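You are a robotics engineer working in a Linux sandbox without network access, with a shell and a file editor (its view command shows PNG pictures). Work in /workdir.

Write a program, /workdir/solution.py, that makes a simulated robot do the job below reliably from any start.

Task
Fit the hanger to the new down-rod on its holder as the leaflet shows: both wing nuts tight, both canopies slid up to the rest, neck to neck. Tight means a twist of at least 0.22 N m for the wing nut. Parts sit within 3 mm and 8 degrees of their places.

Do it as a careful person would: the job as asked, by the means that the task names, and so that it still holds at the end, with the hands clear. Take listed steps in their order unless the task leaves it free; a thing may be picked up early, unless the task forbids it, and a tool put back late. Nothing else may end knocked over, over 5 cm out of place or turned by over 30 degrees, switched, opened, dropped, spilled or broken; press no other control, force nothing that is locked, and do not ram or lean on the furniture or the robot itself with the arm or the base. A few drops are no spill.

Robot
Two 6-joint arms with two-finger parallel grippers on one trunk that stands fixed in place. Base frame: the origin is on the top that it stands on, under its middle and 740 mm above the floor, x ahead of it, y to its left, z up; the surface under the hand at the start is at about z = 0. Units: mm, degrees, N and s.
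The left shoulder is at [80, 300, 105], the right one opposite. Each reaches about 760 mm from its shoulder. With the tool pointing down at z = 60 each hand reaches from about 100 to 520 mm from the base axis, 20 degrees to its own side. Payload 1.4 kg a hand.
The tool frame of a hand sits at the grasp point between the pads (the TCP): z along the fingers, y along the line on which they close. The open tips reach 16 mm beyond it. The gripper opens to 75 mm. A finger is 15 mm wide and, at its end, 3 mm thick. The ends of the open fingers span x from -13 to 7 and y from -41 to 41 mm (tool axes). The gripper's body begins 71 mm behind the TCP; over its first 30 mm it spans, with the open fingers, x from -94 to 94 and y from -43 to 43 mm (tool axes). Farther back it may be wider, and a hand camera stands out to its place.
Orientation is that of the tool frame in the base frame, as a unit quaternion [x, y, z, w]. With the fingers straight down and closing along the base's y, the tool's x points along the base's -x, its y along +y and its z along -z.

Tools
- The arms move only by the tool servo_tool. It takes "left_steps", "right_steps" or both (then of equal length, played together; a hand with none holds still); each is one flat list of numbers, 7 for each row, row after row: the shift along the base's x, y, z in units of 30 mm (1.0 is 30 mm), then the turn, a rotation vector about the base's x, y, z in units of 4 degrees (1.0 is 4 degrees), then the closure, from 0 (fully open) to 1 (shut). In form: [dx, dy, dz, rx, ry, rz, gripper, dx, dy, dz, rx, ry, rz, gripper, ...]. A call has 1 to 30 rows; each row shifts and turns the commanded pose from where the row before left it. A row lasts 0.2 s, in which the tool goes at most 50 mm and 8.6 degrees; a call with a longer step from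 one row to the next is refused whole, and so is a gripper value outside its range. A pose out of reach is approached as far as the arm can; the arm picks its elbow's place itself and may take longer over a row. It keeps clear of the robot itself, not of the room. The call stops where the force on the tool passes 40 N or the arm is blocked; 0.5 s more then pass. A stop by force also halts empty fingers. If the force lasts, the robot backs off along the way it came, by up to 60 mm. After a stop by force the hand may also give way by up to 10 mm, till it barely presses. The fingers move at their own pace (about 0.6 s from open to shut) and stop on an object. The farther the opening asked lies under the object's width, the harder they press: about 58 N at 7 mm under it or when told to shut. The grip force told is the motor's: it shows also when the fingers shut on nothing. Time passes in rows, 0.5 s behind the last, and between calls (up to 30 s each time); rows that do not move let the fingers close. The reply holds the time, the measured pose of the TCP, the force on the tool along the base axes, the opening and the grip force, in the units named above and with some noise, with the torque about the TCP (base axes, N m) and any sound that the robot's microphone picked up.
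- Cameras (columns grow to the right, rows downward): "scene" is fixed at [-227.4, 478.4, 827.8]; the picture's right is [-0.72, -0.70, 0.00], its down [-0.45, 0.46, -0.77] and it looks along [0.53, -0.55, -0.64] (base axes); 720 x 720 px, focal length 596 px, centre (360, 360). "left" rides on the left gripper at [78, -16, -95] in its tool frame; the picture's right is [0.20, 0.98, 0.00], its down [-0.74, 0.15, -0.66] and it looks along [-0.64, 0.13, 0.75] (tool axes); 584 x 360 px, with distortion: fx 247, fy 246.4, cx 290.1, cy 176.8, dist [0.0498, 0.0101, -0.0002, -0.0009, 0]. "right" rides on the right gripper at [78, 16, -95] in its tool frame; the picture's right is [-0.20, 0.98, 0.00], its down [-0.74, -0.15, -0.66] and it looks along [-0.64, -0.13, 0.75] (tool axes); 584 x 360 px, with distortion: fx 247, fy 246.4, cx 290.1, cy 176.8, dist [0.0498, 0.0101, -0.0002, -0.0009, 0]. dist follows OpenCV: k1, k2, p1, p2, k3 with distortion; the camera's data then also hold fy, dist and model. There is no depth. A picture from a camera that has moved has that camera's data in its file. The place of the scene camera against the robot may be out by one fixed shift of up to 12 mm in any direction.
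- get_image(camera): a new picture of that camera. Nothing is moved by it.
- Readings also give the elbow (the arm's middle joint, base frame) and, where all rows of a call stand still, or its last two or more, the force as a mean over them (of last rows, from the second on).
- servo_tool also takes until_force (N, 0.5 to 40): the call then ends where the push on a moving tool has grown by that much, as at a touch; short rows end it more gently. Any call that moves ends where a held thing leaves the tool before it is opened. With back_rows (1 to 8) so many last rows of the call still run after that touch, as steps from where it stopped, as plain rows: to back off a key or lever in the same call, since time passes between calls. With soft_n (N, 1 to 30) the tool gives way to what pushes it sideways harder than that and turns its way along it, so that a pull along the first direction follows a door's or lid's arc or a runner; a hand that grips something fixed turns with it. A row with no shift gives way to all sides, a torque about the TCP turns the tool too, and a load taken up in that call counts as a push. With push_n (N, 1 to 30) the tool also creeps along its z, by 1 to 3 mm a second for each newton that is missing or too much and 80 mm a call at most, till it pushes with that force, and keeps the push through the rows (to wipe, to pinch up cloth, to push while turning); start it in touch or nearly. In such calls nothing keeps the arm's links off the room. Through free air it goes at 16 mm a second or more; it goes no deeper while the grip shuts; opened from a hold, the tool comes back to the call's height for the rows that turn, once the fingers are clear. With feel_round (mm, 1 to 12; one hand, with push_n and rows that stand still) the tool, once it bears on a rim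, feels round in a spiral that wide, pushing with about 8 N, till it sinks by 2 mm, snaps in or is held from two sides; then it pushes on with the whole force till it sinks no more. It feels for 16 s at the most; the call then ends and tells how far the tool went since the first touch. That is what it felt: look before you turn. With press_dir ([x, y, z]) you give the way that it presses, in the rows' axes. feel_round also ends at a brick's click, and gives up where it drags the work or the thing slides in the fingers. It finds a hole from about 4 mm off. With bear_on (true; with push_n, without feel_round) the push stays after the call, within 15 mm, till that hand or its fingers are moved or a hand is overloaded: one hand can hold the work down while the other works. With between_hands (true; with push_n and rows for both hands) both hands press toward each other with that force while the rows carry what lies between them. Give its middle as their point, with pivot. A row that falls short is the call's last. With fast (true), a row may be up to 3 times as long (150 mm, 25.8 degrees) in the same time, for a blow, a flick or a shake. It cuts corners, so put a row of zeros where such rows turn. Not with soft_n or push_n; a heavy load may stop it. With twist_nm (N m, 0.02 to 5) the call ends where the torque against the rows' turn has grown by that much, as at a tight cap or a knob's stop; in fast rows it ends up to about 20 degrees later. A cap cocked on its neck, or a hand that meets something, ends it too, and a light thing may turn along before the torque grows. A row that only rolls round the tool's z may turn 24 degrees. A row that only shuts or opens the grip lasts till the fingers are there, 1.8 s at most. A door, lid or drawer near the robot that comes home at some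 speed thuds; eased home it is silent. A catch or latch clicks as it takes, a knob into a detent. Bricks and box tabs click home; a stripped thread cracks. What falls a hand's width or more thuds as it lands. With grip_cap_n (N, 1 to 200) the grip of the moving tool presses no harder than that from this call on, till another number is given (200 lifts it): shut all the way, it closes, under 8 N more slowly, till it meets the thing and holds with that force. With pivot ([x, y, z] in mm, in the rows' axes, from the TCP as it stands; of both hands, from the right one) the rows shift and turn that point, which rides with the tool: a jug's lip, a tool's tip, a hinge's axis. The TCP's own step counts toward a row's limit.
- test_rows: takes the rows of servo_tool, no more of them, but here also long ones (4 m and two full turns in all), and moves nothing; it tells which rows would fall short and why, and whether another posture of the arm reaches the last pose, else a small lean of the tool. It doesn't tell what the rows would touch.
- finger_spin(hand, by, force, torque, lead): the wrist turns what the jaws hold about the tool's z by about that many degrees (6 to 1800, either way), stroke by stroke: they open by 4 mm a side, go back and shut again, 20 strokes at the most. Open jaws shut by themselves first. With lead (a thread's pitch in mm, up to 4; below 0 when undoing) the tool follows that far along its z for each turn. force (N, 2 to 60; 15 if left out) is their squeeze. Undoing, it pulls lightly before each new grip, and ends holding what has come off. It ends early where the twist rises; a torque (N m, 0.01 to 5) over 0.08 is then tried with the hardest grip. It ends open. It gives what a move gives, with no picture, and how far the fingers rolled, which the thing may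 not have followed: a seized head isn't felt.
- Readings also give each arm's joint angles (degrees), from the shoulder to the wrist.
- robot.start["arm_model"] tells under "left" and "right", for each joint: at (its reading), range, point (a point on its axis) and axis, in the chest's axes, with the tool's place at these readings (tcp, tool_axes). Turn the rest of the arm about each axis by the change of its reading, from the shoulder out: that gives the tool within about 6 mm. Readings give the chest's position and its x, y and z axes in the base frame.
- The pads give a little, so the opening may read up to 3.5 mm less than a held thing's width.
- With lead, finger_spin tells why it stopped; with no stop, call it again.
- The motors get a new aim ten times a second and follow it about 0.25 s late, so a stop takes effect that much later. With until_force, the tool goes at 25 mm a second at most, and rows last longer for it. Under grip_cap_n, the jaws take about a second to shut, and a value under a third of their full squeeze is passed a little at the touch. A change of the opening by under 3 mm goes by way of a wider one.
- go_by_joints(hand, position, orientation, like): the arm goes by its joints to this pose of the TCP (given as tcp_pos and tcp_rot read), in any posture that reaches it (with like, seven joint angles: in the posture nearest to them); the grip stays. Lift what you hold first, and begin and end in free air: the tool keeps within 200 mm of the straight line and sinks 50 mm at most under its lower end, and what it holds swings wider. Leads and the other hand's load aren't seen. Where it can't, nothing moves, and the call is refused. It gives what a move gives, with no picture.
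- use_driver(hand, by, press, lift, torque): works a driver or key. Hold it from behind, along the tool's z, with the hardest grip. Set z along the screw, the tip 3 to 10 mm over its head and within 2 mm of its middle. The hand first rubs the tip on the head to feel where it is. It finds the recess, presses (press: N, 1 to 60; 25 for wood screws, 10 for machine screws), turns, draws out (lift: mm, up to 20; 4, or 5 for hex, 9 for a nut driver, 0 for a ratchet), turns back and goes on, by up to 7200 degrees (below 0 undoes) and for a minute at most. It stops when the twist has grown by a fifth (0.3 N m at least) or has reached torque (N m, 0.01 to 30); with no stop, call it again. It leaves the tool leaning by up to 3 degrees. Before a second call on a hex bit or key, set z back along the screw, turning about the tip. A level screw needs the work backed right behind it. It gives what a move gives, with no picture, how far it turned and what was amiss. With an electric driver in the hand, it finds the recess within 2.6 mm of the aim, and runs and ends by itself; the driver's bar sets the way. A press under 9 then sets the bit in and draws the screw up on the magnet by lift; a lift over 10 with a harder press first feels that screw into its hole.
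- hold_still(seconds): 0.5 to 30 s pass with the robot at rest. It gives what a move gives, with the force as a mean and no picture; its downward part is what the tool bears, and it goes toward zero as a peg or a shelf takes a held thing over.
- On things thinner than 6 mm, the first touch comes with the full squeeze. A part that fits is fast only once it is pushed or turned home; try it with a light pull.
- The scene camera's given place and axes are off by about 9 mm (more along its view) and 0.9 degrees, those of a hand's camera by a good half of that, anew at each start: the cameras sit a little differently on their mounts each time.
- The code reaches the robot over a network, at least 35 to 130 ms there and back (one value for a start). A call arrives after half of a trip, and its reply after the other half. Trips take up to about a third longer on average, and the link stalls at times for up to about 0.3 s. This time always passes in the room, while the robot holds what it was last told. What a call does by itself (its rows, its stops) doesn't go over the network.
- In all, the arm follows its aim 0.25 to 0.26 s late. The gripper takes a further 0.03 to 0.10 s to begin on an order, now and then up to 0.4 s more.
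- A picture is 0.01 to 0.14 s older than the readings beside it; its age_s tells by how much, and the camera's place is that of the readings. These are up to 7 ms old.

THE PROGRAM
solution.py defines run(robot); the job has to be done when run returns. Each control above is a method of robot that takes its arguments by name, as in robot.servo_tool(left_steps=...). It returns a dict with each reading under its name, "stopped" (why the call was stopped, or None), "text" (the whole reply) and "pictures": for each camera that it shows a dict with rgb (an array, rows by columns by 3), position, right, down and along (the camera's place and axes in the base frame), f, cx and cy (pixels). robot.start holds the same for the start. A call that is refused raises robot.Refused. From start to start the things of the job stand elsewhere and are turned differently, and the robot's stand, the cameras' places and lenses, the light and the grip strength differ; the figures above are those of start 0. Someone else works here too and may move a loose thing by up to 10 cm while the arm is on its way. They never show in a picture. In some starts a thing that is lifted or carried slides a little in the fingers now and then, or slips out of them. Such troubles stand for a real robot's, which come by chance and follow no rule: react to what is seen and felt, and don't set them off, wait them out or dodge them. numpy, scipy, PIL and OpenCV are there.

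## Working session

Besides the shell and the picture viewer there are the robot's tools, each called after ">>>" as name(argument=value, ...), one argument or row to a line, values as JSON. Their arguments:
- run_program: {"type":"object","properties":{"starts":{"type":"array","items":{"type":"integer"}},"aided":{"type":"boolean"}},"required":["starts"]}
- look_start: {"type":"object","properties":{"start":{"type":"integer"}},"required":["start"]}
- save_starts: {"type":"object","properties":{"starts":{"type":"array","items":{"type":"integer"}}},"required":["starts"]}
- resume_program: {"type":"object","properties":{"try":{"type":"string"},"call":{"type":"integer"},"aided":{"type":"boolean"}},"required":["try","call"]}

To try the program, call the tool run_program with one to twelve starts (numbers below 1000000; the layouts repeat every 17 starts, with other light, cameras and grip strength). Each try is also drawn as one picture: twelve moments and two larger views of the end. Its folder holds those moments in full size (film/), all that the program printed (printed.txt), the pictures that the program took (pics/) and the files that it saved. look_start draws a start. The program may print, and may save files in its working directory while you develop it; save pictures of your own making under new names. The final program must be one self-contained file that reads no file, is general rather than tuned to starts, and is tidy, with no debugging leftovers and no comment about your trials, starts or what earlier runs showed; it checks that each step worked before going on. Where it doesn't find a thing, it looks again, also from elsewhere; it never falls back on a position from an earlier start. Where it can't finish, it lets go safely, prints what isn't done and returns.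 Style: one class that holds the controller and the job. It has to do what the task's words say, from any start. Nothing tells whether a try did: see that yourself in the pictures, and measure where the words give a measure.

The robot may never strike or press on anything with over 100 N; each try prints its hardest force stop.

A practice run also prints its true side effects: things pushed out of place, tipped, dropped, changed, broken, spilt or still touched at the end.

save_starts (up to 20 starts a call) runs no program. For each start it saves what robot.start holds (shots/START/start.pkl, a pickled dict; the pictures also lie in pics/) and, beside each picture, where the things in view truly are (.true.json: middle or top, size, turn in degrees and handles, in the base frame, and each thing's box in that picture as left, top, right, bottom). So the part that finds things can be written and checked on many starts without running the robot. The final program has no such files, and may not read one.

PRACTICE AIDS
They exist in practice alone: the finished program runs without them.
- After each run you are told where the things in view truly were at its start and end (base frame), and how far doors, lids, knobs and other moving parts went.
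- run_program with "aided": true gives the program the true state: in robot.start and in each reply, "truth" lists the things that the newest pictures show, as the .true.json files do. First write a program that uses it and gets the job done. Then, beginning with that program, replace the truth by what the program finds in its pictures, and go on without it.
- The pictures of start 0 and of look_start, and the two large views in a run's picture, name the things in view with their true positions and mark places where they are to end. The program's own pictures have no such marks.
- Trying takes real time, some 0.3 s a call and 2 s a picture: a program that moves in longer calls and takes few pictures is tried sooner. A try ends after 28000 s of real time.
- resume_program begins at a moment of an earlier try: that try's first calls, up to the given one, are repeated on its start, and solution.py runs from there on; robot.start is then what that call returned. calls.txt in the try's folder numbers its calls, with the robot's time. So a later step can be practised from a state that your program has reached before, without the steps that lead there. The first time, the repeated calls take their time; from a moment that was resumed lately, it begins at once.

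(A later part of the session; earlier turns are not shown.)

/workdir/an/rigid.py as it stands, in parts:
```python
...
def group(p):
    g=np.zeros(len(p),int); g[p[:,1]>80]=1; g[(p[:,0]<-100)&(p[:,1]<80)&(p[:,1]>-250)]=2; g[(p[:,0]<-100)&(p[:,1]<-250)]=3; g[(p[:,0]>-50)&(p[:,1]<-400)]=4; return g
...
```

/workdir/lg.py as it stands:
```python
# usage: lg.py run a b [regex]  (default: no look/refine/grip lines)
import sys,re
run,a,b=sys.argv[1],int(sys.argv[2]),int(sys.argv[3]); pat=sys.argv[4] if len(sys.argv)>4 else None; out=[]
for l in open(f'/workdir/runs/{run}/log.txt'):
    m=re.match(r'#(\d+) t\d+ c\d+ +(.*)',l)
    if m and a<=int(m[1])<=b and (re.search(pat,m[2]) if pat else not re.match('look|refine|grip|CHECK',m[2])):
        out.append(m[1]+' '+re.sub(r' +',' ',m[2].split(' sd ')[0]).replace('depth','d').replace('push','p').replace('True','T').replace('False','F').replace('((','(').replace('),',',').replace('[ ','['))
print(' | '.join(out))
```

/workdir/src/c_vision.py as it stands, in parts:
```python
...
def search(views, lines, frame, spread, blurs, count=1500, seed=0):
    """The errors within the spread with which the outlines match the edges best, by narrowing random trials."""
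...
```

View /workdir/tmp/a.png

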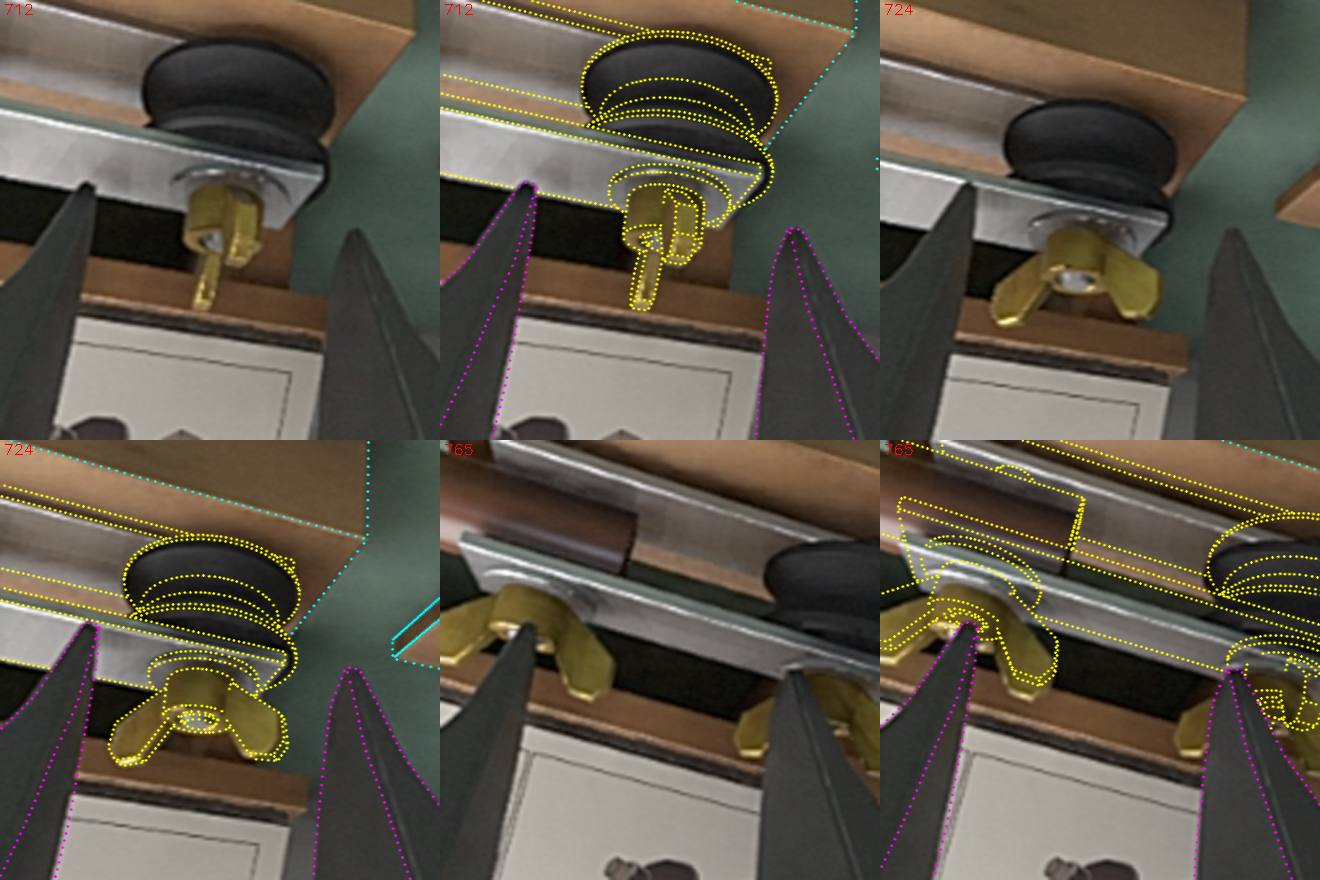

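```bash
cd /workdir; grep -n "CHECKPOINT\|TROUBLE\|END" runs/024_start862/log.txt | cut -c1-120 | head -40 | tail -32; awk '/CHECKPOINT the inner wing nut/{p=1} p' runs/024_start862/log.txt | head -150 | grep -v "look \|refine" | cut -c1-150 | awk '/twist/{t=t" "$6"/"$5"/"$7; next} {if(t!="")print "   tw"t; t=""; print}' | cut -c1-300 | head -48;  grep -n "^NUT\b" -B3 -A14 src/b_models.py
```

```text
141:#181 t396 c88 CHECKPOINT the bush rss 298
174:#208 t439 c92 CHECKPOINT the rod rss 298
207:#236 t485 c95 CHECKPOINT the reel rss 298
215:#247 t514 c98 TROUBLE Trouble the arm was stopped on its way
216:#247 t514 c98 CHECKPOINT the reel rss 298
257:#295 t596 c110 CHECKPOINT the upper strap rss 298
286:#317 t629 c116 CHECKPOINT the outer washer rss 298
317:#341 t666 c123 CHECKPOINT the inner washer rss 298
348:#365 t708 c135 CHECKPOINT the inner wing nut rss 362
464:#533 t1038 c160 CHECKPOINT the outer wing nut rss 362
751:#717 t1266 c191 TROUBLE Trouble the wing nut does not go onto its place
752:#717 t1266 c191 CHECKPOINT the outer wing nut rss 362
763:#729 t1317 c246 CHECKPOINT the outer wing nut rss 362
769:#737 t1358 c310 TROUBLE Trouble the hand was stopped
770:#737 t1358 c310 CHECKPOINT the outer wing nut rss 362
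778:#746 t1375 c313 TROUBLE Missing wing nut
779:#746 t1375 c313 CHECKPOINT the outer wing nut rss 362
794:#776 t1468 c384 TROUBLE Trouble the hand was stopped
795:#776 t1468 c384 CHECKPOINT the outer wing nut rss 362
818:#812 t1569 c452 TROUBLE Missing wing nut
819:#812 t1569 c452 CHECKPOINT the outer wing nut rss 362
836:#842 t1653 c512 CHECKPOINT the outer wing nut rss 362
849:#859 t1718 c572 CHECKPOINT the outer wing nut rss 362
862:#876 t1779 c637 CHECKPOINT the outer wing nut rss 362
871:#889 t1842 c687 TROUBLE Trouble the arm was stopped on its way
872:#889 t1842 c687 CHECKPOINT the outer wing nut rss 362
891:#922 t1938 c754 CHECKPOINT the outer wing nut rss 362
903:#939 t2008 c825 TROUBLE Missing wing nut
904:#939 t2008 c825 CHECKPOINT the outer wing nut rss 362
923:#974 t2112 c887 CHECKPOINT the outer wing nut rss 362
1071:#1069 t2229 c904 TROUBLE Trouble the wing nut does not go onto its place
1079:#1079 t2249 c906 END
#365 t708 c135 CHECKPOINT the inner wing nut rss 362
#365 t708 c137 PLAN wing nut left 3.49 9.2 False 38.6 [0. 0. 1.] [  0. -64.  76.] 120
#374 t724 c139   grip True [((0.86), 80)] [-0.82  0.04 -0.73 -0.11  0.37  0.47] sd [0.3  0.15 0.45 0.73 1.3  0.84] T(-247 -167 35) E(0.1 1.8 1.5)
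#376 t731 c140   grip True [((0.75), 81)] [ 0.08 -0.02  0.21  0.12 -0.18 -0.3 ] sd [0.31 0.15 0.44 0.74 1.33 0.89] T(-3 -65 105) E(-0.9 -0.2 0.6)
#378 t733 c140   grip True [((0.8), 81)] [ 0.02  0.02 -0.01 -0.14  0.29  0.41] sd [0.3  0.14 0.45 0.74 1.34 0.86] T(4 -64 87) E(-1.2 -1.5 1.3)
#379 t735 c140 push 3 depth -1.39 off 2.79 [-2.73  0.6  -0.  ]
#380 t735 c141   grip True [((0.8), 81)] [ 0.02  0.01  0.03  0.04 -0.16 -0.05] sd [0.3  0.14 0.44 0.74 1.32 0.86] T(4 -64 85) E(-1.0 -0.7 1.4)
#380 t735 c141 try 0 depth -1.24 off 2.6
#382 t738 c141   grip True [((0.79), 81)] [-0.   -0.   -0.    0.09  0.01 -0.38] sd [0.3  0.14 0.44 0.74 1.34 0.89] T(4 -64 98) E(-0.5 -0.9 1.2)
#384 t740 c141   grip True [((0.81), 81)] [ 0.01 -0.01 -0.01 -0.11  0.14  0.46] sd [0.3  0.14 0.44 0.74 1.32 0.86] T(1 -64 91) E(-0.4 -0.9 0.4)
#385 t742 c141 push 3 depth 1.13 off 1.23 [ 1.1   0.55 -0.  ]
#386 t742 c142   grip True [((0.81), 81)] [-0.04 -0.01 -0.01  0.04 -0.22 -0.1 ] sd [0.31 0.15 0.45 0.74 1.33 0.87] T(0 -64 83) E(-0.5 -0.4 0.9)
#386 t742 c142 try 1 depth 1.34 off 1.62
#388 t747 c142   grip True [((0.71), 81)] [ 0.01 -0.04 -0.06  0.    0.1  -0.37] sd [0.31 0.16 0.46 0.74 1.31 0.9 ] T(0 -63 83) E(0.2 -0.8 -0.2)
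#388 t747 c142 started [-1.07 -0.08 -2.51]
#391 t752 c143 nut 1 0 [  1.03 -63.75  82.79] 92.7
#396 t762 c144 nut 2 0 [  0.93 -63.79  82.42] 91.92
#401 t773 c144 nut 3 0 [  0.9  -63.81  82.18] 90.51
#406 t784 c145 nut 4 0 [  0.84 -63.71  81.85] 89.79
#412 t795 c146 nut 5 0 [  0.84 -63.81  81.62] 90.38
#417 t805 c147 nut 6 0 [  0.77 -63.84  81.26] 89.65
#423 t817 c147 nut 7 0 [  0.75 -63.79  81.01] 90.32
#428 t827 c148 nut 8 0 [  0.68 -63.8   80.71] 88.97
#434 t838 c149 nut 9 0 [  0.64 -63.79  80.52] 92.71
#439 t849 c149 nut 10 0 [  0.59 -63.7   80.23] 92.87
#444 t859 c150 nut 11 0 [  0.54 -63.75  79.9 ] 90.24
#449 t869 c151 nut 12 0 [  0.49 -63.9   79.66] 89.98
#454 t879 c151 nut 13 0 [  0.48 -63.86  79.35] 87.16
#460 t890 c152 nut 14 0 [  0.48 -63.71  79.16] 32.54
#466 t904 c153 nut 15 0 [  0.41 -63.8   79.15] 97.42
#471 t914 c153 nut 16 0 [  0.37 -63.85  78.95] 97.32
#476 t925 c154 nut 17 0 [  0.28 -63.85  78.55] 96.71
#481 t935 c154 nut 18 0 [  0.25 -63.81  78.32] 94.04
#486 t946 c155 nut 19 0 [  0.2  -63.66  77.99] 93.35
#491 t956 c156 nut 20 0 [  0.16 -63.71  77.64] 91.88
#496 t966 c156 nut 21 0 [  0.12 -63.78  77.32] 90.79
#501 t976 c157 nut 22 0 [  0.1  -63.87  77.02] 88.0
#507 t988 c157 nut 23 0 [  0.17 -63.74  76.85] 31.98
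#513 t1001 c158 nut 24 0 [  0.03 -63.84  76.75] 95.64
#518 t1012 c159 nut 25 0 [  0.01 -63.93  76.4 ] 96.6
   tw 0.16/5.69/13.7 0.14/3.04/13.7
#525 t1026 c159 nut 26 0 [ -0.03 -63.8   76.19] 97.71
   tw 0.32/95.04/37.6 0.35/92.9/37.6 0.38/90.22/37.6 0.43/87.45/37.6 0.47/84.8/37.6
#533 t1038 c160 CHECKPOINT the outer wing nut rss 362
#533 t1038 c160 PLAN wing nut left 6.48 9.2 False 38.6 [0. 0. 1.] [ 0.  0. 76.] 120
#542 t1051 c162   grip True [((0.66), 92), ((0.66), 84)] [-0.34  0.04 -0.24  0.1   0.08 -0.3 ] sd [0.32 0.17 0.46 0.74 1.23 0.89] T(-35 12 32) E(-2.9 
#544 t1055 c163   grip True [((0.73), 91)] [-0.   -0.03  0.04 -0.02 -0.33  0.25] sd [0.32 0.16 0.46 0.74 1.23 0.87] T(5 1 105) E(-2.5 -0.9 0.9)
#546 t1057 c163   grip True [((0.68), 88)] [-0.03  0.11 -0.04  0.14  0.08 -0.54] sd [0.33 0.16 0.46 0.74 1.24 0.93] T(3 2 88) E(-1.7 -0.7 0.3)
313-WASHER = kind_of("washer", 0.005, tube(11.95, 4.45, -0.8, 0.8, STEEL), [drum(12, -1, 1)],
314-                 np.c_[ring(circle(10, 8), 0), np.full(8, 2.5)], pinches_round((0,), 24, (0.9,)), 24, True, [(0, 0)],
315-                 force=12, tilt=22)
316:NUT = kind_of("wing nut", 0.01, nut_mesh(), [drum(7.5, -9, -0.5), block(-19.5, 19.5, -2, 2, -4, 9)],
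317-              [[0, 0, -3, 8], [-13, 0, 3, 7], [13, 0, 3, 7]],
318-              [[0, 0, -4.5, 0, side, 0, 15, 3] for side in (-1, 1)]
319-              + [[0, 0, -4.5, side, 0, 0, 38.6, 3] for side in (-1, 1)], 2, False, [(0, 0), (123, 0), (90, 0)],
320-              spare=[[x, 0, 3.5, 0, side, 0, 3.6, 3] for x in (-14, 14) for side in (-1, 1)]
321-              + [[0, 0, 4, side, 0, 0, 38.6, 3] for side in (-1, 1)])
322-CANOPY = kind_of("canopy", 0.05, canopy_mesh(),
323-                 [drum(13.7, -26, -8), drum(24, -8, -3.5), drum(32, -3.5, 3), drum(40, 3, 26)],
324-                 np.r_[np.c_[ring(circle(25, 10), 12), np.full(10, 17)], [[0, 0, -14, 17]]],
325-                 [], 24, False, [(0, 0), (56.7, 0), (180, 0)], holds=canopy_holds(), slack=12,
326-                 spare=pinches_round((-22, -17), 27, (3,))
327-                 + [[*39.2 * out, 23.5, *side * out, 0, 3, 3] for out in circle(1, 36) for side in (-1, 1)])
328-KINDS = (CANOPY, ROD, STRAP, REEL, WASHER, BOLT, NUT, BUSH)
329-
330-
```

```bash
cd /workdir; python lg.py 024_start862 533 600 "T\(|nut |TROUBLE" | cut -c1-1500 | head -c 3000; echo; cat an/trace.py; cd an; python trace.py 024_start862 516 546 left; python show.py 024_start862 518 525 544 546 both r=60 s=330 c=4
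```

```text
533 CHECKPOINT the outer wing nut rss 362 | 533 PLAN wing nut left 6.48 9.2 F 38.6 [0. 0. 1.] [0. 0. 76.] 120 | 535 refine wing nut T 0.92 60 [0.02 0.02 0.39 0.05 0.02 0.76] [-37.27 11.83 9.04] T(-37 12 9) E(-0.3 -0.2 0.0) | 537 refine wing nut T 0.8 81 [-0.48 -0.22 0.17 0.03 0.01 0.75] [-37.81 11.65 9.13] T(-37 12 9) E(-0.8 -0.4 0.1) | 542 grip T [(0.66, 92, (0.66, 84)] [-0.34 0.04 -0.24 0.1 0.08 -0.3 ] | 544 grip T [(0.73, 91)] [-0. -0.03 0.04 -0.02 -0.33 0.25] | 544 refine bolt T 0.63 27 [0.2 -0.31 0.35 0.2 0.38 0. ] [0.77 0.12 55.57] T(0 0 56) E(0.8 0.1 -0.4) | 544 refine bolt T 0.65 22 [-0.12 -0.36 0.09 0.38 -0.07 -0.03] [0.66 -64.13 55.61] T(0 -64 56) E(0.7 -0.1 -0.4) | 546 grip T [(0.68, 88)] [-0.03 0.11 -0.04 0.14 0.08 -0.54] | 548 grip T [(0.69, 89)] [-0.05 0.01 -0.02 -0.01 0.13 0.12] | 550 grip T [(0.75, 92)] [0. -0.04 0.06 0. 0.01 0.02] | 550 refine bolt T 0.68 27 [0.06 0.05 0.15 -0.12 0.08 0.01] [0.83 0.18 55.58] T(1 0 56) E(-0.2 0.2 -0.4) | 550 refine bolt F 0.29 20 [0.05 -0.04 0.06 0. 0.1 0. ] [0.66 -64.13 55.61] T(0 -64 56) E(0.7 -0.1 -0.4) | 552 grip T [(0.66, 89)] [-0. 0.05 -0.05 -0.08 -0.06 0.27] | 554 grip T [(0.67, 89)] [0.01 -0.11 0.14 -0.09 0.49 0.22] | 556 grip T [(0.69, 89)] [-0.02 0.03 -0.02 0.04 -0.12 -0.11] | 556 refine bolt F 0.24 23 [-0.07 0.04 -0.1 -0.02 -0.12 0.01] [0.83 0.18 55.58] T(-2 0 67) E(2.8 0.2 -11.4) | 556 refine bolt F 0.04 15 [-0. 0.02 -0.02 -0.02 -0.01 0. ] [0.66 -64.13 55.61] T(-2 -64 64) E(2.7 -0.1 -8.4) | 558 grip T [(0.66, 89)] 

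import sys,re,ast,numpy as np
sys.path.insert(0,'/workdir')
from lib import *
np.set_printoptions(linewidth=200,suppress=True,precision=2)
run,a,b=sys.argv[1],int(sys.argv[2]),int(sys.argv[3]); h=sys.argv[4] if len(sys.argv)>4 else 'left'
for blk in open(f'/workdir/runs/{run}/texts.txt').read().split('\n#'):
    n=int(blk.lstrip('#').split()[0])
    if a<=n<=b:
        g=lambda k:np.array(ast.literal_eval(re.search(f'{h}_{k}: (.*)',blk).group(1)))
        T=pose(g('tcp_pos'),Rotation.from_quat(g('tcp_rot')).as_matrix())
        print(n,blk.split('\n')[0].split(' ',2)[2][:44],g('tcp_pos'),joints_for(ROOTS[h],T),g('contact_force'),g('torque'),g('gripper_width'),'STOP' if 'stopped' in blk else '')
516 {'left_steps': 2} [459.3   1.7  85.9] [-31.6   48.16  45.88  74.38  28.79  66.87] [ 5.2 -3.5  2.1] [ 0.    0.01 -0.07] 50.4 
517 {'left_steps': 15} [455.9  -4.8  88.5] [-40.3   33.82  71.38  46.39 -15.15 -28.09] [-4.8  6.2 -1.8] [-0.04 -0.03 -0.06] 50.4 
519 {'left_steps': 2, 'grip_cap_n': 200} [456.4  -5.7  89.9] [-40.34  33.91  70.96  46.62 -15.25 -28.57] [ 2.4 -2.4  3. ] [-0.01  0.07 -0.03] 13.7 
520 {'left_steps': 13, 'twist_nm': 0.22} [460.2   0.8  87.3] [-31.78  45.19  51.1   68.71  27.6   59.65] [ 7.3 -3.4  4.7] [ 0.12  0.02 -0.15] 13.7 STOP
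521 {'left_steps': 3} [460.9   1.4  86.9] [-31.69  46.42  48.89  70.71  27.76  61.32] [-1.7 -1.5  4. ] [ 0.08 -0.13  0.24] 13.7 
522 {'left_steps': 3} [461.    1.4  86.9] [-31.57  47.84  46.3   73.26  28.42  64.39] [-8.8  2.   1. ] [ 0.13 -0.09  0.22] 13.7 
523 {'left_steps': 2} [460.4   0.5  87.2] [-31.66  47.88  46.18  73.34  28.53  64.39] [-0.9  0.2  0.6] [-0.01 -0.03  0.  ] 49.7 
524 {'left_steps': 15} [457.1  -5.9  89.5] [-40.32  34.16  70.62  47.03 -15.87 -31.07] [ 1.7 -0.9  2.8] [-0.04 -0.02 -0.06] 49.7 
526 {'left_steps': 2, 'grip_cap_n': 200} [457.   -5.9  89.4] [-40.39  34.13  70.71  46.97 -16.09 -31.2 ] [ 3.1 -1.8  3.7] [-0.05  0.09 -0.05] 37.6 
527 {'left_steps': 3} [458.3  -3.5  89.6] [-39.92  33.37  72.04  45.63 -15.27 -29.75] [ 5.3 -8.2  3.7] [0.42 0.08 0.4 ] 37.6 
528 {'left_steps': 3} [458.4  -3.4  89.6] [-39.77  32.91  72.89  44.58 -14.36 -27.58] [ 4.3 -7.9  3.5] [0.31 0.09 0.43] 37.6 
529 {'left_steps': 3} [458.5  -3.3  89.6] [-39.44  32.47  73.68  43.57 -12.83 -24.95] [ 4.6 -6.3  2.8] [0.38 0.11 0.46] 37.6 
530 {'left_steps': 3} [458.6  -3.3  89.6] [-39.11  32.1   74.35  42.68 -11.23 -22.24] [ 2.2 -4.9 -0.4] [ 0.37 -0.01  0.51] 37.6 
531 {'left_steps': 3} [458.6  -3.2  89.6] [-38.8   31.87  74.75  42.13  -9.71 -19.67] [ 4.3 -7.5  2.7] [0.46 0.04 0.55] 37.6 
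532 {'left_steps': 2} [458.6  -3.5  89.4] [-38.88  31.71  75.12  41.69  -9.82 -19.56] [-0.2 -0.7  0.3] [0.06 0.   0.  ] 50.5 
533 {'left_steps': 8} [458.2  -4.2 125.1] [-38.96  32.05  66.44  50.2   -9.94 -20.11] [-5.8  5.2 -3.7] [-0.05 -0.01 -0.08] 50.5 
534 {'left_steps': 11} [383.   69.7  47.3] [-44.3    7.79 122.73  12.51 -30.17 -37.24] [ 0.  -0.2  2. ] [ 0.08  0.15 -0.09] 47.5 
536 {'left_steps': 8} [403.9  73.3  29.5] [-41.7   12.49 121.85   7.95 -29.41 -35.7 ] [-4.3  2.8  0.9] [0.03 0.03 0.04] 47.5 
538 {'left_steps': 2} [411.7  72.8  23.4] [-40.92  14.51 120.81   6.95 -29.08 -35.52] [-4.5  2.6 -0.5] [-0.01  0.01  0.06] 47.5 
539 {'left_steps': 3} [414.9  72.5  21.8] [-40.73  15.25 120.35   6.55 -29.19 -35.14] [-6.9  3.3  2.7] [-0.11  0.04 -0.04] 47.3 
540 {'left_steps': 2, 'grip_cap_n': 200} [416.5  71.3  21.9] [-40.73  15.37 120.49   5.7  -29.25 -35.21] [-1.4 -1.5  3.4] [0.06 0.08 0.04] 37.8 
541 {'left_steps': 8} [417.4  71.8  45.7] [-40.48  13.01 117.07  11.88 -28.94 -35.18] [-0.6  0.3 -3.1] [-0.06 -0.06 -0.01] 37.8 
543 {'left_steps': 13} [457.8  59.3 117.8] [-40.34  20.81  88.85  38.68 -37.1  -48.96] [-2.5  3.1 -1.6] [-0.06  0.   -0.04] 37.8 
545 {'left_steps': 6} [456.2  59.4 100.6] [-40.38  21.53  91.47  36.04 -36.81 -48.77] [-4.4  5.1 -1.5] [-0.01 -0.01  0.05] 37.8 
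```

View /workdir/tmp/a.png

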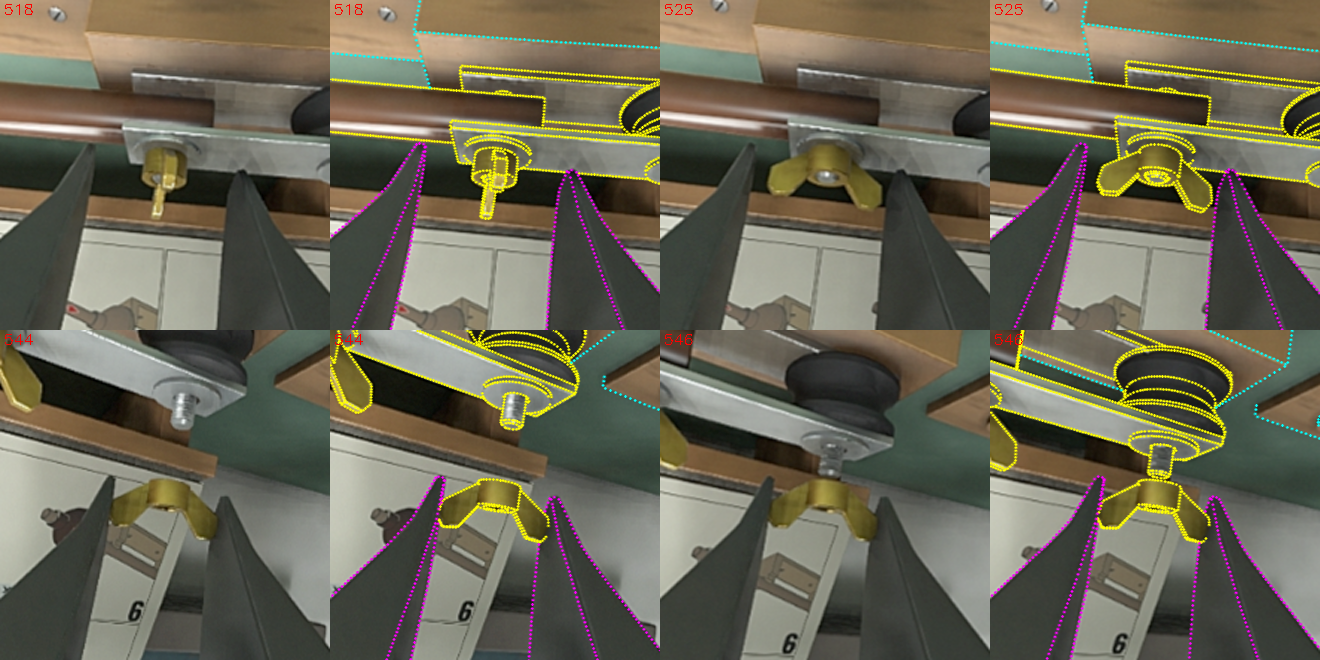

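```bash
cd /workdir; awk '/^#54[6-9] |^#5[56][0-9] /' runs/024_start862/log.txt | grep -v "look " | sed 's/sd \[[^]]*\]//' | cut -c1-170 | head -40; cd an; python trace.py 024_start862 545 563 left; python show.py 024_start862 548 550 552 554 556 558 560 562 plain r=50 s=330 c=4
```

```text
#546 t1057 c163   grip True [((0.68), 88)] [-0.03  0.11 -0.04  0.14  0.08 -0.54]  T(3 2 88) E(-1.7 -0.7 0.3)
#547 t1059 c163 push 3 depth -0.51 off 3.25 [-2.7 -1.8 -0. ]
#548 t1059 c164   grip True [((0.69), 89)] [-0.05  0.01 -0.02 -0.01  0.13  0.12]  T(5 1 86) E(-1.3 0.3 -0.2)
#548 t1059 c164 try 0 depth -0.6 off 2.97
#550 t1061 c164   grip True [((0.75), 92)] [ 0.   -0.04  0.06  0.    0.01  0.02]  T(5 1 97) E(-1.6 -0.1 1.1)
#550 t1061 c164   refine bolt True 0.68 27 [ 0.06  0.05  0.15 -0.12  0.08  0.01] [ 0.83  0.18 55.58] T(1 0 56) E(-0.2 0.2 -0.4)
#550 t1061 c164   refine bolt False 0.29 20 [ 0.05 -0.04  0.06  0.    0.1   0.  ] [  0.66 -64.13  55.61] T(0 -64 56) E(0.7 -0.1 -0.4)
#552 t1063 c164   grip True [((0.66), 89)] [-0.    0.05 -0.05 -0.08 -0.06  0.27]  T(2 0 91) E(-1.5 -0.2 0.4)
#553 t1066 c164 push 3 depth 2.57 off 1.81 [ 1.8  -0.09 -0.  ]
#554 t1066 c164   grip True [((0.67), 89)] [ 0.01 -0.11  0.14 -0.09  0.49  0.22]  T(1 0 83) E(-1.5 -0.3 -0.1)
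#554 t1066 c164 try 1 depth 2.27 off 1.95
#556 t1068 c164   grip True [((0.69), 89)] [-0.02  0.03 -0.02  0.04 -0.12 -0.11]  T(-1 0 94) E(-1.9 -0.0 1.6)
#556 t1068 c165   refine bolt False 0.24 23 [-0.07  0.04 -0.1  -0.02 -0.12  0.01] [ 0.83  0.18 55.58] T(-2 0 67) E(2.8 0.2 -11.4)
#556 t1068 c165   refine bolt False 0.04 15 [-0.    0.02 -0.02 -0.02 -0.01  0.  ] [  0.66 -64.13  55.61] T(-2 -64 64) E(2.7 -0.1 -8.4)
#558 t1070 c165   grip True [((0.66), 89)] [-0.04  0.07 -0.13  0.01 -0.27 -0.01]  T(1 2 89) E(-1.7 -0.6 0.5)
#559 t1072 c165 push 3 depth 0.2 off 1.37 [ 0.07 -0.69 -0.  ]
#560 t1072 c165   grip True [((0.75), 82)] [-0.    0.05  0.06  0.05  0.51 -0.24]  T(3 1 85) E(-1.2 -0.2 0.2)
#560 t1072 c165 try 2 depth 0.01 off 0.76
#562 t1074 c165   grip True [((0.58), 87), ((0.74), 73)] [ 0.08 -0.11  0.04 -0.05 -0.09  0.2 ]  T(1 2 96) E(-1.5 -0.4 0.4)
#562 t1074 c165   refine bolt False 0.25 24 [-0.02  0.11 -0.01 -0.15 -0.05  0.  ] [ 0.83  0.18 55.58] T(4 0 58) E(-3.2 0.2 -2.4)
#562 t1074 c166   refine bolt False 0.07 16 [-0.05 -0.12 -0.01  0.16 -0.05 -0.01] [  0.66 -64.13  55.61] T(3 -64 59) E(-2.3 -0.1 -3.4)
#564 t1076 c166   grip True [((0.69), 86)] [ 0.    0.06 -0.02  0.03  0.   -0.13]  T(1 0 90) E(-1.7 -0.7 -0.0)
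#565 t1078 c166 push 3 depth -0.79 off 1.76 [-2.64  0.03 -0.  ]
#566 t1078 c166   grip True [((0.54), 86), ((0.74), 75)] [-0.37  0.08  0.52  0.4   4.57  0.01]  T(4 0 86) E(-0.7 -0.2 0.2)
#566 t1078 c166 try 3 depth -0.99 off 1.82
#568 t1081 c166   grip True [((0.81), 75)] [ 0.05 -0.1   0.13 -0.03  0.36  0.18]  T(6 -1 100) E(-0.9 -1.0 0.3)
#568 t1081 c167   refine bolt False 0.22 25 [-0.05  0.22  0.02 -0.3  -0.1   0.  ] [ 0.83  0.18 55.58] T(7 0 58) E(-6.2 0.2 -2.4)
#568 t1081 c167   refine bolt False 0.12 18 [-0.05 -0.09 -0.    0.13 -0.05 -0.  ] [  0.66 -64.13  55.61] T(5 -64 60) E(-4.3 -0.1 -4.4)
545 {'left_steps': 6} [456.2  59.4 100.6] [-40.38  21.53  91.47  36.04 -36.81 -48.77] [-4.4  5.1 -1.5] [-0.01 -0.01  0.05] 37.8 
547 {'left_steps': 6} [457.5  58.5  97.9] [-40.83  22.02  91.83  35.02 -38.17 -48.43] [ 0.6 -1.5  7. ] [0.   0.11 0.02] 37.8 
549 {'left_steps': 7} [457.7  58.6 111.2] [-40.84  21.52  89.54  37.67 -38.28 -48.38] [ 1.1  0.9 -3.7] [-0.02 -0.04  0.  ] 37.8 
551 {'left_steps': 5} [455.   57.6 104.6] [-40.81  21.36  90.94  36.68 -37.29 -48.8 ] [ 4.1 -3.3  1. ] [0.09 0.03 0.02] 37.8 
553 {'left_steps': 7} [454.5  58.8  95.7] [-40.69  21.76  92.22  35.46 -37.18 -48.99] [-1.4 -2.7  8. ] [0.07 0.21 0.  ] 37.8 
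555 {'left_steps': 7} [453.   59.4 108.9] [-40.62  21.49  89.21  39.5  -36.81 -49.14] [ 0.5 -1.3 -5.5] [ 0.03 -0.07  0.  ] 37.8 
557 {'left_steps': 5} [455.1  60.9 102.5] [-40.37  21.29  91.31  36.65 -36.9  -48.44] [ 0.5 -2.4 -0.9] [ 0.    0.05 -0.04] 37.8 
559 {'left_steps': 6} [457.1  59.9  97.9] [-40.49  21.48  92.5   34.65 -37.54 -48.95] [-0.5  0.1  2.6] [ 0.14  0.02 -0.04] 37.4 
561 {'left_steps': 7} [454.9  60.6 109.6] [-40.5   21.02  90.14  38.08 -37.22 -48.86] [ 0.6 -0.1 -2.9] [-0.02  0.07 -0.05] 37.4 
563 {'left_steps': 5} [454.   57.2 102.9] [-40.96  21.07  91.86  35.79 -37.41 -48.97] [ 2.3 -2.9  1.5] [ 0.    0.06 -0.06] 37.4 
```

View /workdir/tmp/a.png

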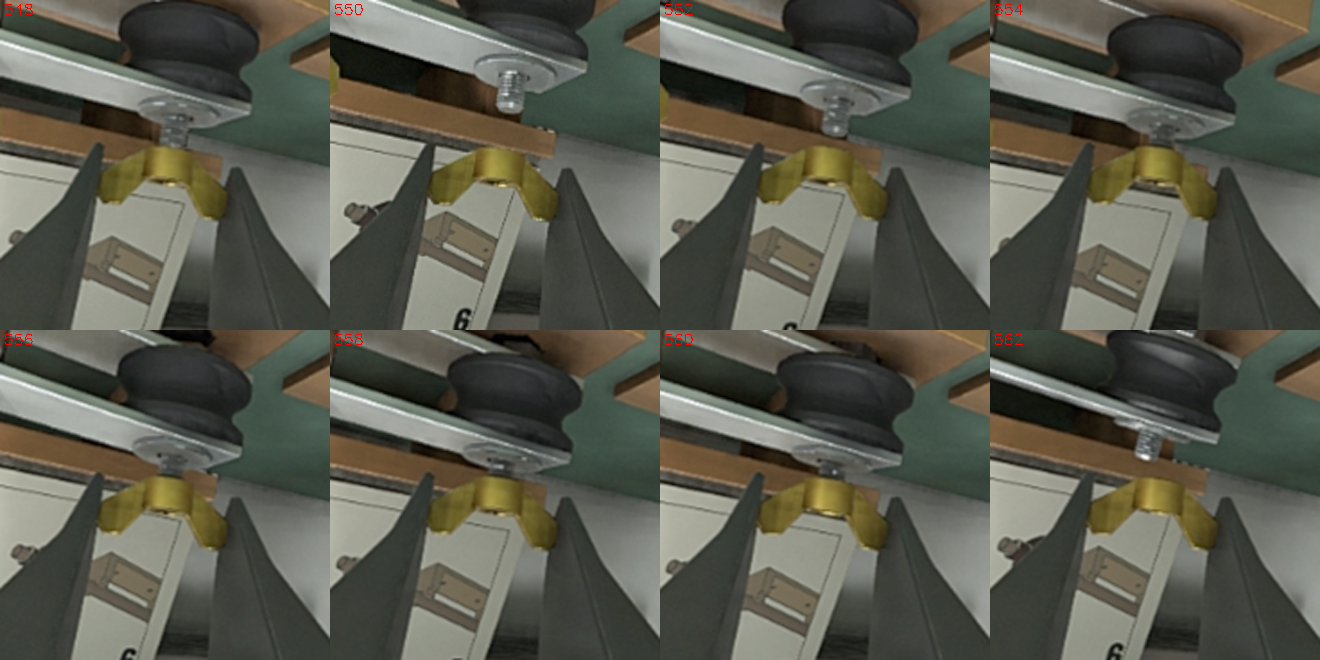

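```bash
cd /workdir; cat > an/t65.py <<'E'
import re,glob
for f in sorted(glob.glob('/workdir/runs/02[1-4]_*/log.txt')):
    L=open(f).read().split('\n'); step=''; out=[]; T=''
    for i,l in enumerate(L):
        if 'CHECKPOINT' in l: step=l
        if 'wing nut' not in step: continue
        if ' grip ' in l: m=re.search(r'T\([^)]*\) E\([^)]*\)',l); T=m.group(0) if m else ''
        m=re.search(r'try (\d+) depth (\S+) off (\S+)',l)
        if m and int(m.group(1))<4: out.append(f'{m.group(1)}:{m.group(2)}/{m.group(3)} {T.split(" E")[0]}')
        m=re.search(r'started (.*)',l)
        if m: out.append('S'+re.sub(' +',' ',m.group(1))+' |')
    if out: print(f.split('/')[3][:3]+f.split('start')[1][:3],' '.join(out[:12]))
E
python an/t65.py | cut -c1-260; cat tmp/t64a.txt tmp/t64b.txt | wc -l
```

```text
021340 0:1.55/0.65  0:1.74/1.74 
021341 0:1.84/1.37  0:0.86/2.13  2:2.09/0.99 
021344 0:2.11/1.06  0:1.55/0.32 
021348 1:0.75/1.3  0:1.16/2.17  1:0.93/3.29  2:1.08/2.91  3:0.89/3.61 
021351 0:2.26/1.15  0:0.07/2.04  1:1.26/1.49 
022511 0:2.69/1.06  S[ 0.39 -0.42 -2.33] | 0:1.63/0.42  S[-0.42 0.3 -2.28] |
022512 0:2.49/1.66  S[-0.71 -0.57 -2.26] |
022513 0:1.96/0.39  S[-0.87 -1.11 -2.36] | 1:2.19/0.72  S[-0.28 -0.58 -1.99] |
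022515 0:1.41/0.6  S[ 0.38 0.28 -2.52] | 0:1.8/1.41  S[-0.56 1. -1.76] |
022517 0:2.19/1.15  S[-0.41 -1.41 -2.75] | 0:1.72/0.47  S[-0.36 0.69 -2.46] |
022519 0:1.68/0.61  S[-0.14 0.27 -2.42] | 0:2.36/0.62  S[-0.74 -1. -2.83] |
022520 0:1.93/1.39  S[ 0.28 -2.11 -2.78] | 0:1.71/1.34  S[ 0.14 -0.57 -2.37] |
022522 0:1.48/0.87  S[-0.04 0.04 -2.09] | 0:1.54/1.17  S[-0.16 0.8 -2.01] |
022523 0:2.1/0.75  S[ 0.11 -0.83 -3. ] | 0:1.22/0.85  1:2.38/0.59  S[-0.09 -1.86 -3.84] |
022525 2:1.77/1.53  S[ 1.9 -1.06 -2.47] | 1:1.44/0.56  S[ 0.63 -1.15 -2.39] |
022526 0:2.29/0.83  S[ 0.01 -1.12 -1.81] | 0:3.41/0.73  S[ 0.22 1.28 -2.7 ] |
023680 0:1.71/1.3  S[-0.16 -0.26 -2.06] | 0:1.74/1.38  S[-0.56 0.33 -2.36] |
023682 0:1.96/1.4  S[ 0.23 -1.08 -2.76] | 0:1.97/0.23  S[ 0.43 -0.89 -2.55] |
023683 0:2.1/0.64  S[-0.04 -0.28 -2.48] | 0:1.84/0.54  S[-0.38 -0.29 -1.97] |
023684 0:1.73/0.95  S[-0.11 -0.66 -2.98] | 0:1.73/0.6  S[ 0.26 -0.65 -2.29] |
023687 0:2.53/0.92  S[ 0.6 -1.18 -2.37] | 0:1.62/0.52  S[-0.24 -0.19 -2.59] |
023688 0:2.13/1.81  1:2.45/1.46  S[-0.2 0.23 -1.85] | 0:0.55/2.32  1:0.08/0.55  2:0.48/0.72  3:0.88/0.54  S[ 0.25 -1.8 -3.01] |
023689 0:1.85/0.9  S[-0.64 -0.41 -2.79] | 0:1.66/0.56  S[-0.18 -0.11 -2.44] |
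023690 0:2.82/0.95  S[ 0.18 -1.27 -2.12] | 0:1.12/0.69  1:1.25/1.0  2:1.07/1.09  3:-0.15/1.78  S[-0.64 -0.45 -2.2 ] |
023691 0:2.05/1.09  S[ 0.09 0.32 -2.59] | 0:-0.19/0.63  1:1.0/0.63  2:-0.92/0.71  3:-1.01/1.52  0:1.04/0.79  1:1.52/0.4  S[-0.58 -1.07 -3.26] |
023694 0:1.89/0.22  S[ 0.15 -0.77 -2.69] |
023696 0:2.45/1.33  S[ 0.22 -0.43 -2.7 ] | 0:2.22/0.48  S[ 0.26 -0.1 -2.46] |
024851 0:2.08/0.37 T(-1 -65 83) S[ 0.77 1.04 -1.98] | 0:1.38/0.24 T(1 1 83) S[-0.49 -0.97 -2.71] |
024852 0:1.6/1.36 T(0 -64 83) S[-0.98 -0.24 -2.59] | 0:0.61/1.06 T(0 1 83) 1:0.79/1.29 T(0 1 83) 2:-1.17/1.23 T(2 2 85) 3:0.6/1.18 T(1 1 83) S[-1.44 0.41 -1.75] |
024854 0:1.1/1.78 T(0 -63 85) 1:0.97/1.17 T(0 -65 85) 2:2.61/1.52 T(0 -63 83) S[ 0.71 -1.9 -2.92] | 0:1.93/0.36 T(0 0 83) S[ 0.05 -0.74 -2.69] |
024855 0:1.83/0.51 T(0 -63 83) S[ 0.34 -0.6 -2.53] | 0:-0.54/2.95 T(1 4 85) 1:1.51/1.64 T(0 0 83) S[-0.67 1.07 -1.96] |
024859 0:2.44/0.52 T(0 -64 83) S[ 0.15 -1.17 -2.59] | 0:-0.0/1.43 T(-2 0 85) 1:1.34/0.87 T(1 1 83) S[-0.18 -1.68 -2.75] |
024862 0:-1.24/2.6 T(4 -64 85) 1:1.34/1.62 T(0 -64 83) S[-1.07 -0.08 -2.51] | 0:-0.6/2.97 T(5 1 86) 1:2.27/1.95 T(1 0 83) 2:0.01/0.76 T(3 1 85) 3:-0.99/1.82 T(4 0 86) S[ 5.74 6.5 -2.76] | S[ 4.72 -1.97 1.86] | S[ 1.62 6.62 -1.45] | 0:-0.98/1.0 T(2 2 86) 1:-0.4
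024863 0:2.47/1.29 T(0 -63 83) S[ 0.5 -1.83 -2.69] | 0:1.83/1.17 T(0 1 84) S[-0.04 -0.04 -2.67] |
024864 0:1.58/0.37 T(0 -64 83) S[ 0.21 0.13 -2.55] | 0:1.57/0.84 T(0 0 83) S[-0.39 0.05 -2.66] |
024865 0:0.16/1.1 T(0 -64 85) 1:0.05/1.5 T(0 -64 85) 2:1.35/1.55 T(0 -63 83) S[ 1.11 -0.72 -2.6 ] | 0:1.22/0.74 T(0 1 83) 1:1.39/0.81 T(0 0 83) S[ 0.02 -0.02 -2.69] |
37
```

```bash
cd /workdir; for r in 856 866; do echo == $r; awk '/CHECKPOINT the rod/{p=1} p' runs/024_start$r/log.txt | grep "PLAN\|TROUBLE\|END\|found\|grip F\|lay\|aside" | sed 's/sd \[[^]]*\]//' | cut -c1-150 | head -40; done
```

```text
== 856
#227 t472 c118 PLAN canopy right 1.05 0.0 False 3.0 [0. 0. 1.] [-280.   -120.     26.07] 0
#243 t507 c124 PLAN wing nut right 1.2 0.0 True 3.6 [0. 0. 1.] [-240.  -240.    10.2] 0
#258 t541 c145 PLAN rod right 4.05 0.0 False 19.0 [0. 0. 1.] [-260.   -540.      9.65] 0
#274 t584 c149 PLAN rod left 3.94 33.5 False 19.0 [0. 0. 1.] [   0.  -199.2   52.5] 0
#325 t663 c162 TROUBLE Trouble the rod lies badly in the fingers
#328 t668 c162 PLAN aside rod 1.06 False [ -60.   -560.     39.65] [0. 0. 1.]
#334 t680 c175 PLAN rod right 4.16 0.0 False 19.0 [0. 0. 1.] [-260.   -540.      9.65] 0
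#351 t724 c178 PLAN rod left 4.41 33.5 False 19.0 [0. 0. 1.] [   0.  -199.2   52.5] 0
#385 t778 c185 TROUBLE Trouble the rod lies badly in the fingers
#388 t782 c186 PLAN aside rod 2.7 False [ -60.   -560.     24.65] [0. 0. 1.]
#394 t794 c198 PLAN rod right 4.16 0.0 False 19.0 [0. 0. 1.] [-260.   -540.      9.65] 0
#411 t839 c202 PLAN rod left 4.16 33.5 False 19.0 [0. 0. 1.] [   0.  -199.2   52.5] 0
#464 t915 c212 TROUBLE Trouble the rod lies badly in the fingers
#467 t919 c212 PLAN aside rod 1.92 False [ -60.   -560.     39.65] [0. 0. 1.]
#473 t931 c222 PLAN rod right 4.15 0.0 False 19.0 [0. 0. 1.] [-260.   -540.      9.65] 0
#490 t972 c224 PLAN rod left 3.99 33.5 False 19.0 [0. 0. 1.] [   0.  -199.2   52.5] 0
#524 t1022 c230 TROUBLE Trouble the rod lies badly in the fingers
#527 t1027 c230 PLAN aside rod 0.0 False [-260.   -400.     39.65] [0. 0. 1.]
#533 t1037 c231 PLAN rod left 1.43 33.5 False 19.0 [0. 0. 1.] [   0.  -199.2   52.5] 0
#610 t1138 c245 TROUBLE Trouble the rod lies badly in the fingers
#613 t1142 c246 PLAN aside rod 0.38 False [-260.   -400.     24.65] [0. 0. 1.]
#620 t1156 c247 PLAN rod left 1.46 33.5 False 19.0 [0. 0. 1.] [   0.  -199.2   52.5] 0
#723 t1292 c265 TROUBLE Trouble the rod does not go onto its place
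#726 t1294 c265 PLAN aside rod 0.0 False [-260.   -400.     16.65] [0. 0. 1.]
#732 t1308 c266 TROUBLE Missing rod
#754 t1360 c275 found rod [-227.98 -401.12   11.14] 0.97 True
#754 t1360 c291 PLAN rod right 8.55 33.5 False 19.0 [0. 0. 1.] [   0.  -199.2   52.5] 0
#763 t1390 c292 TROUBLE Trouble the rod has slipped
#767 t1399 c292 END
== 866
#195 t420 c96 PLAN rod right 0.79 0.0 False 19.0 [0. 0. 1.] [-280.   -240.      9.65] 0
#213 t464 c99 PLAN rod left 1.7 33.5 False 19.0 [0. 0. 1.] [   0.  -199.2   52.5] 0
#278 t566 c114 TROUBLE Trouble the rod jams
#281 t570 c115 TROUBLE Trouble there is no room to put the rod down
#284 t573 c116 TROUBLE Trouble there is no room to put the rod down
#287 t576 c116 TROUBLE Trouble there is no room to put the rod down
#290 t580 c117 TROUBLE Trouble there is no room to put the rod down
#293 t583 c118 TROUBLE Trouble there is no room to put the rod down
#296 t586 c118 TROUBLE Trouble there is no room to put the rod down
#299 t589 c119 TROUBLE Trouble there is no room to put the rod down
#302 t593 c120 TROUBLE Trouble there is no room to put the rod down
#305 t596 c120 TROUBLE Trouble there is no room to put the rod down
#308 t599 c121 TROUBLE Trouble there is no room to put the rod down
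#315 t614 c122 END
```

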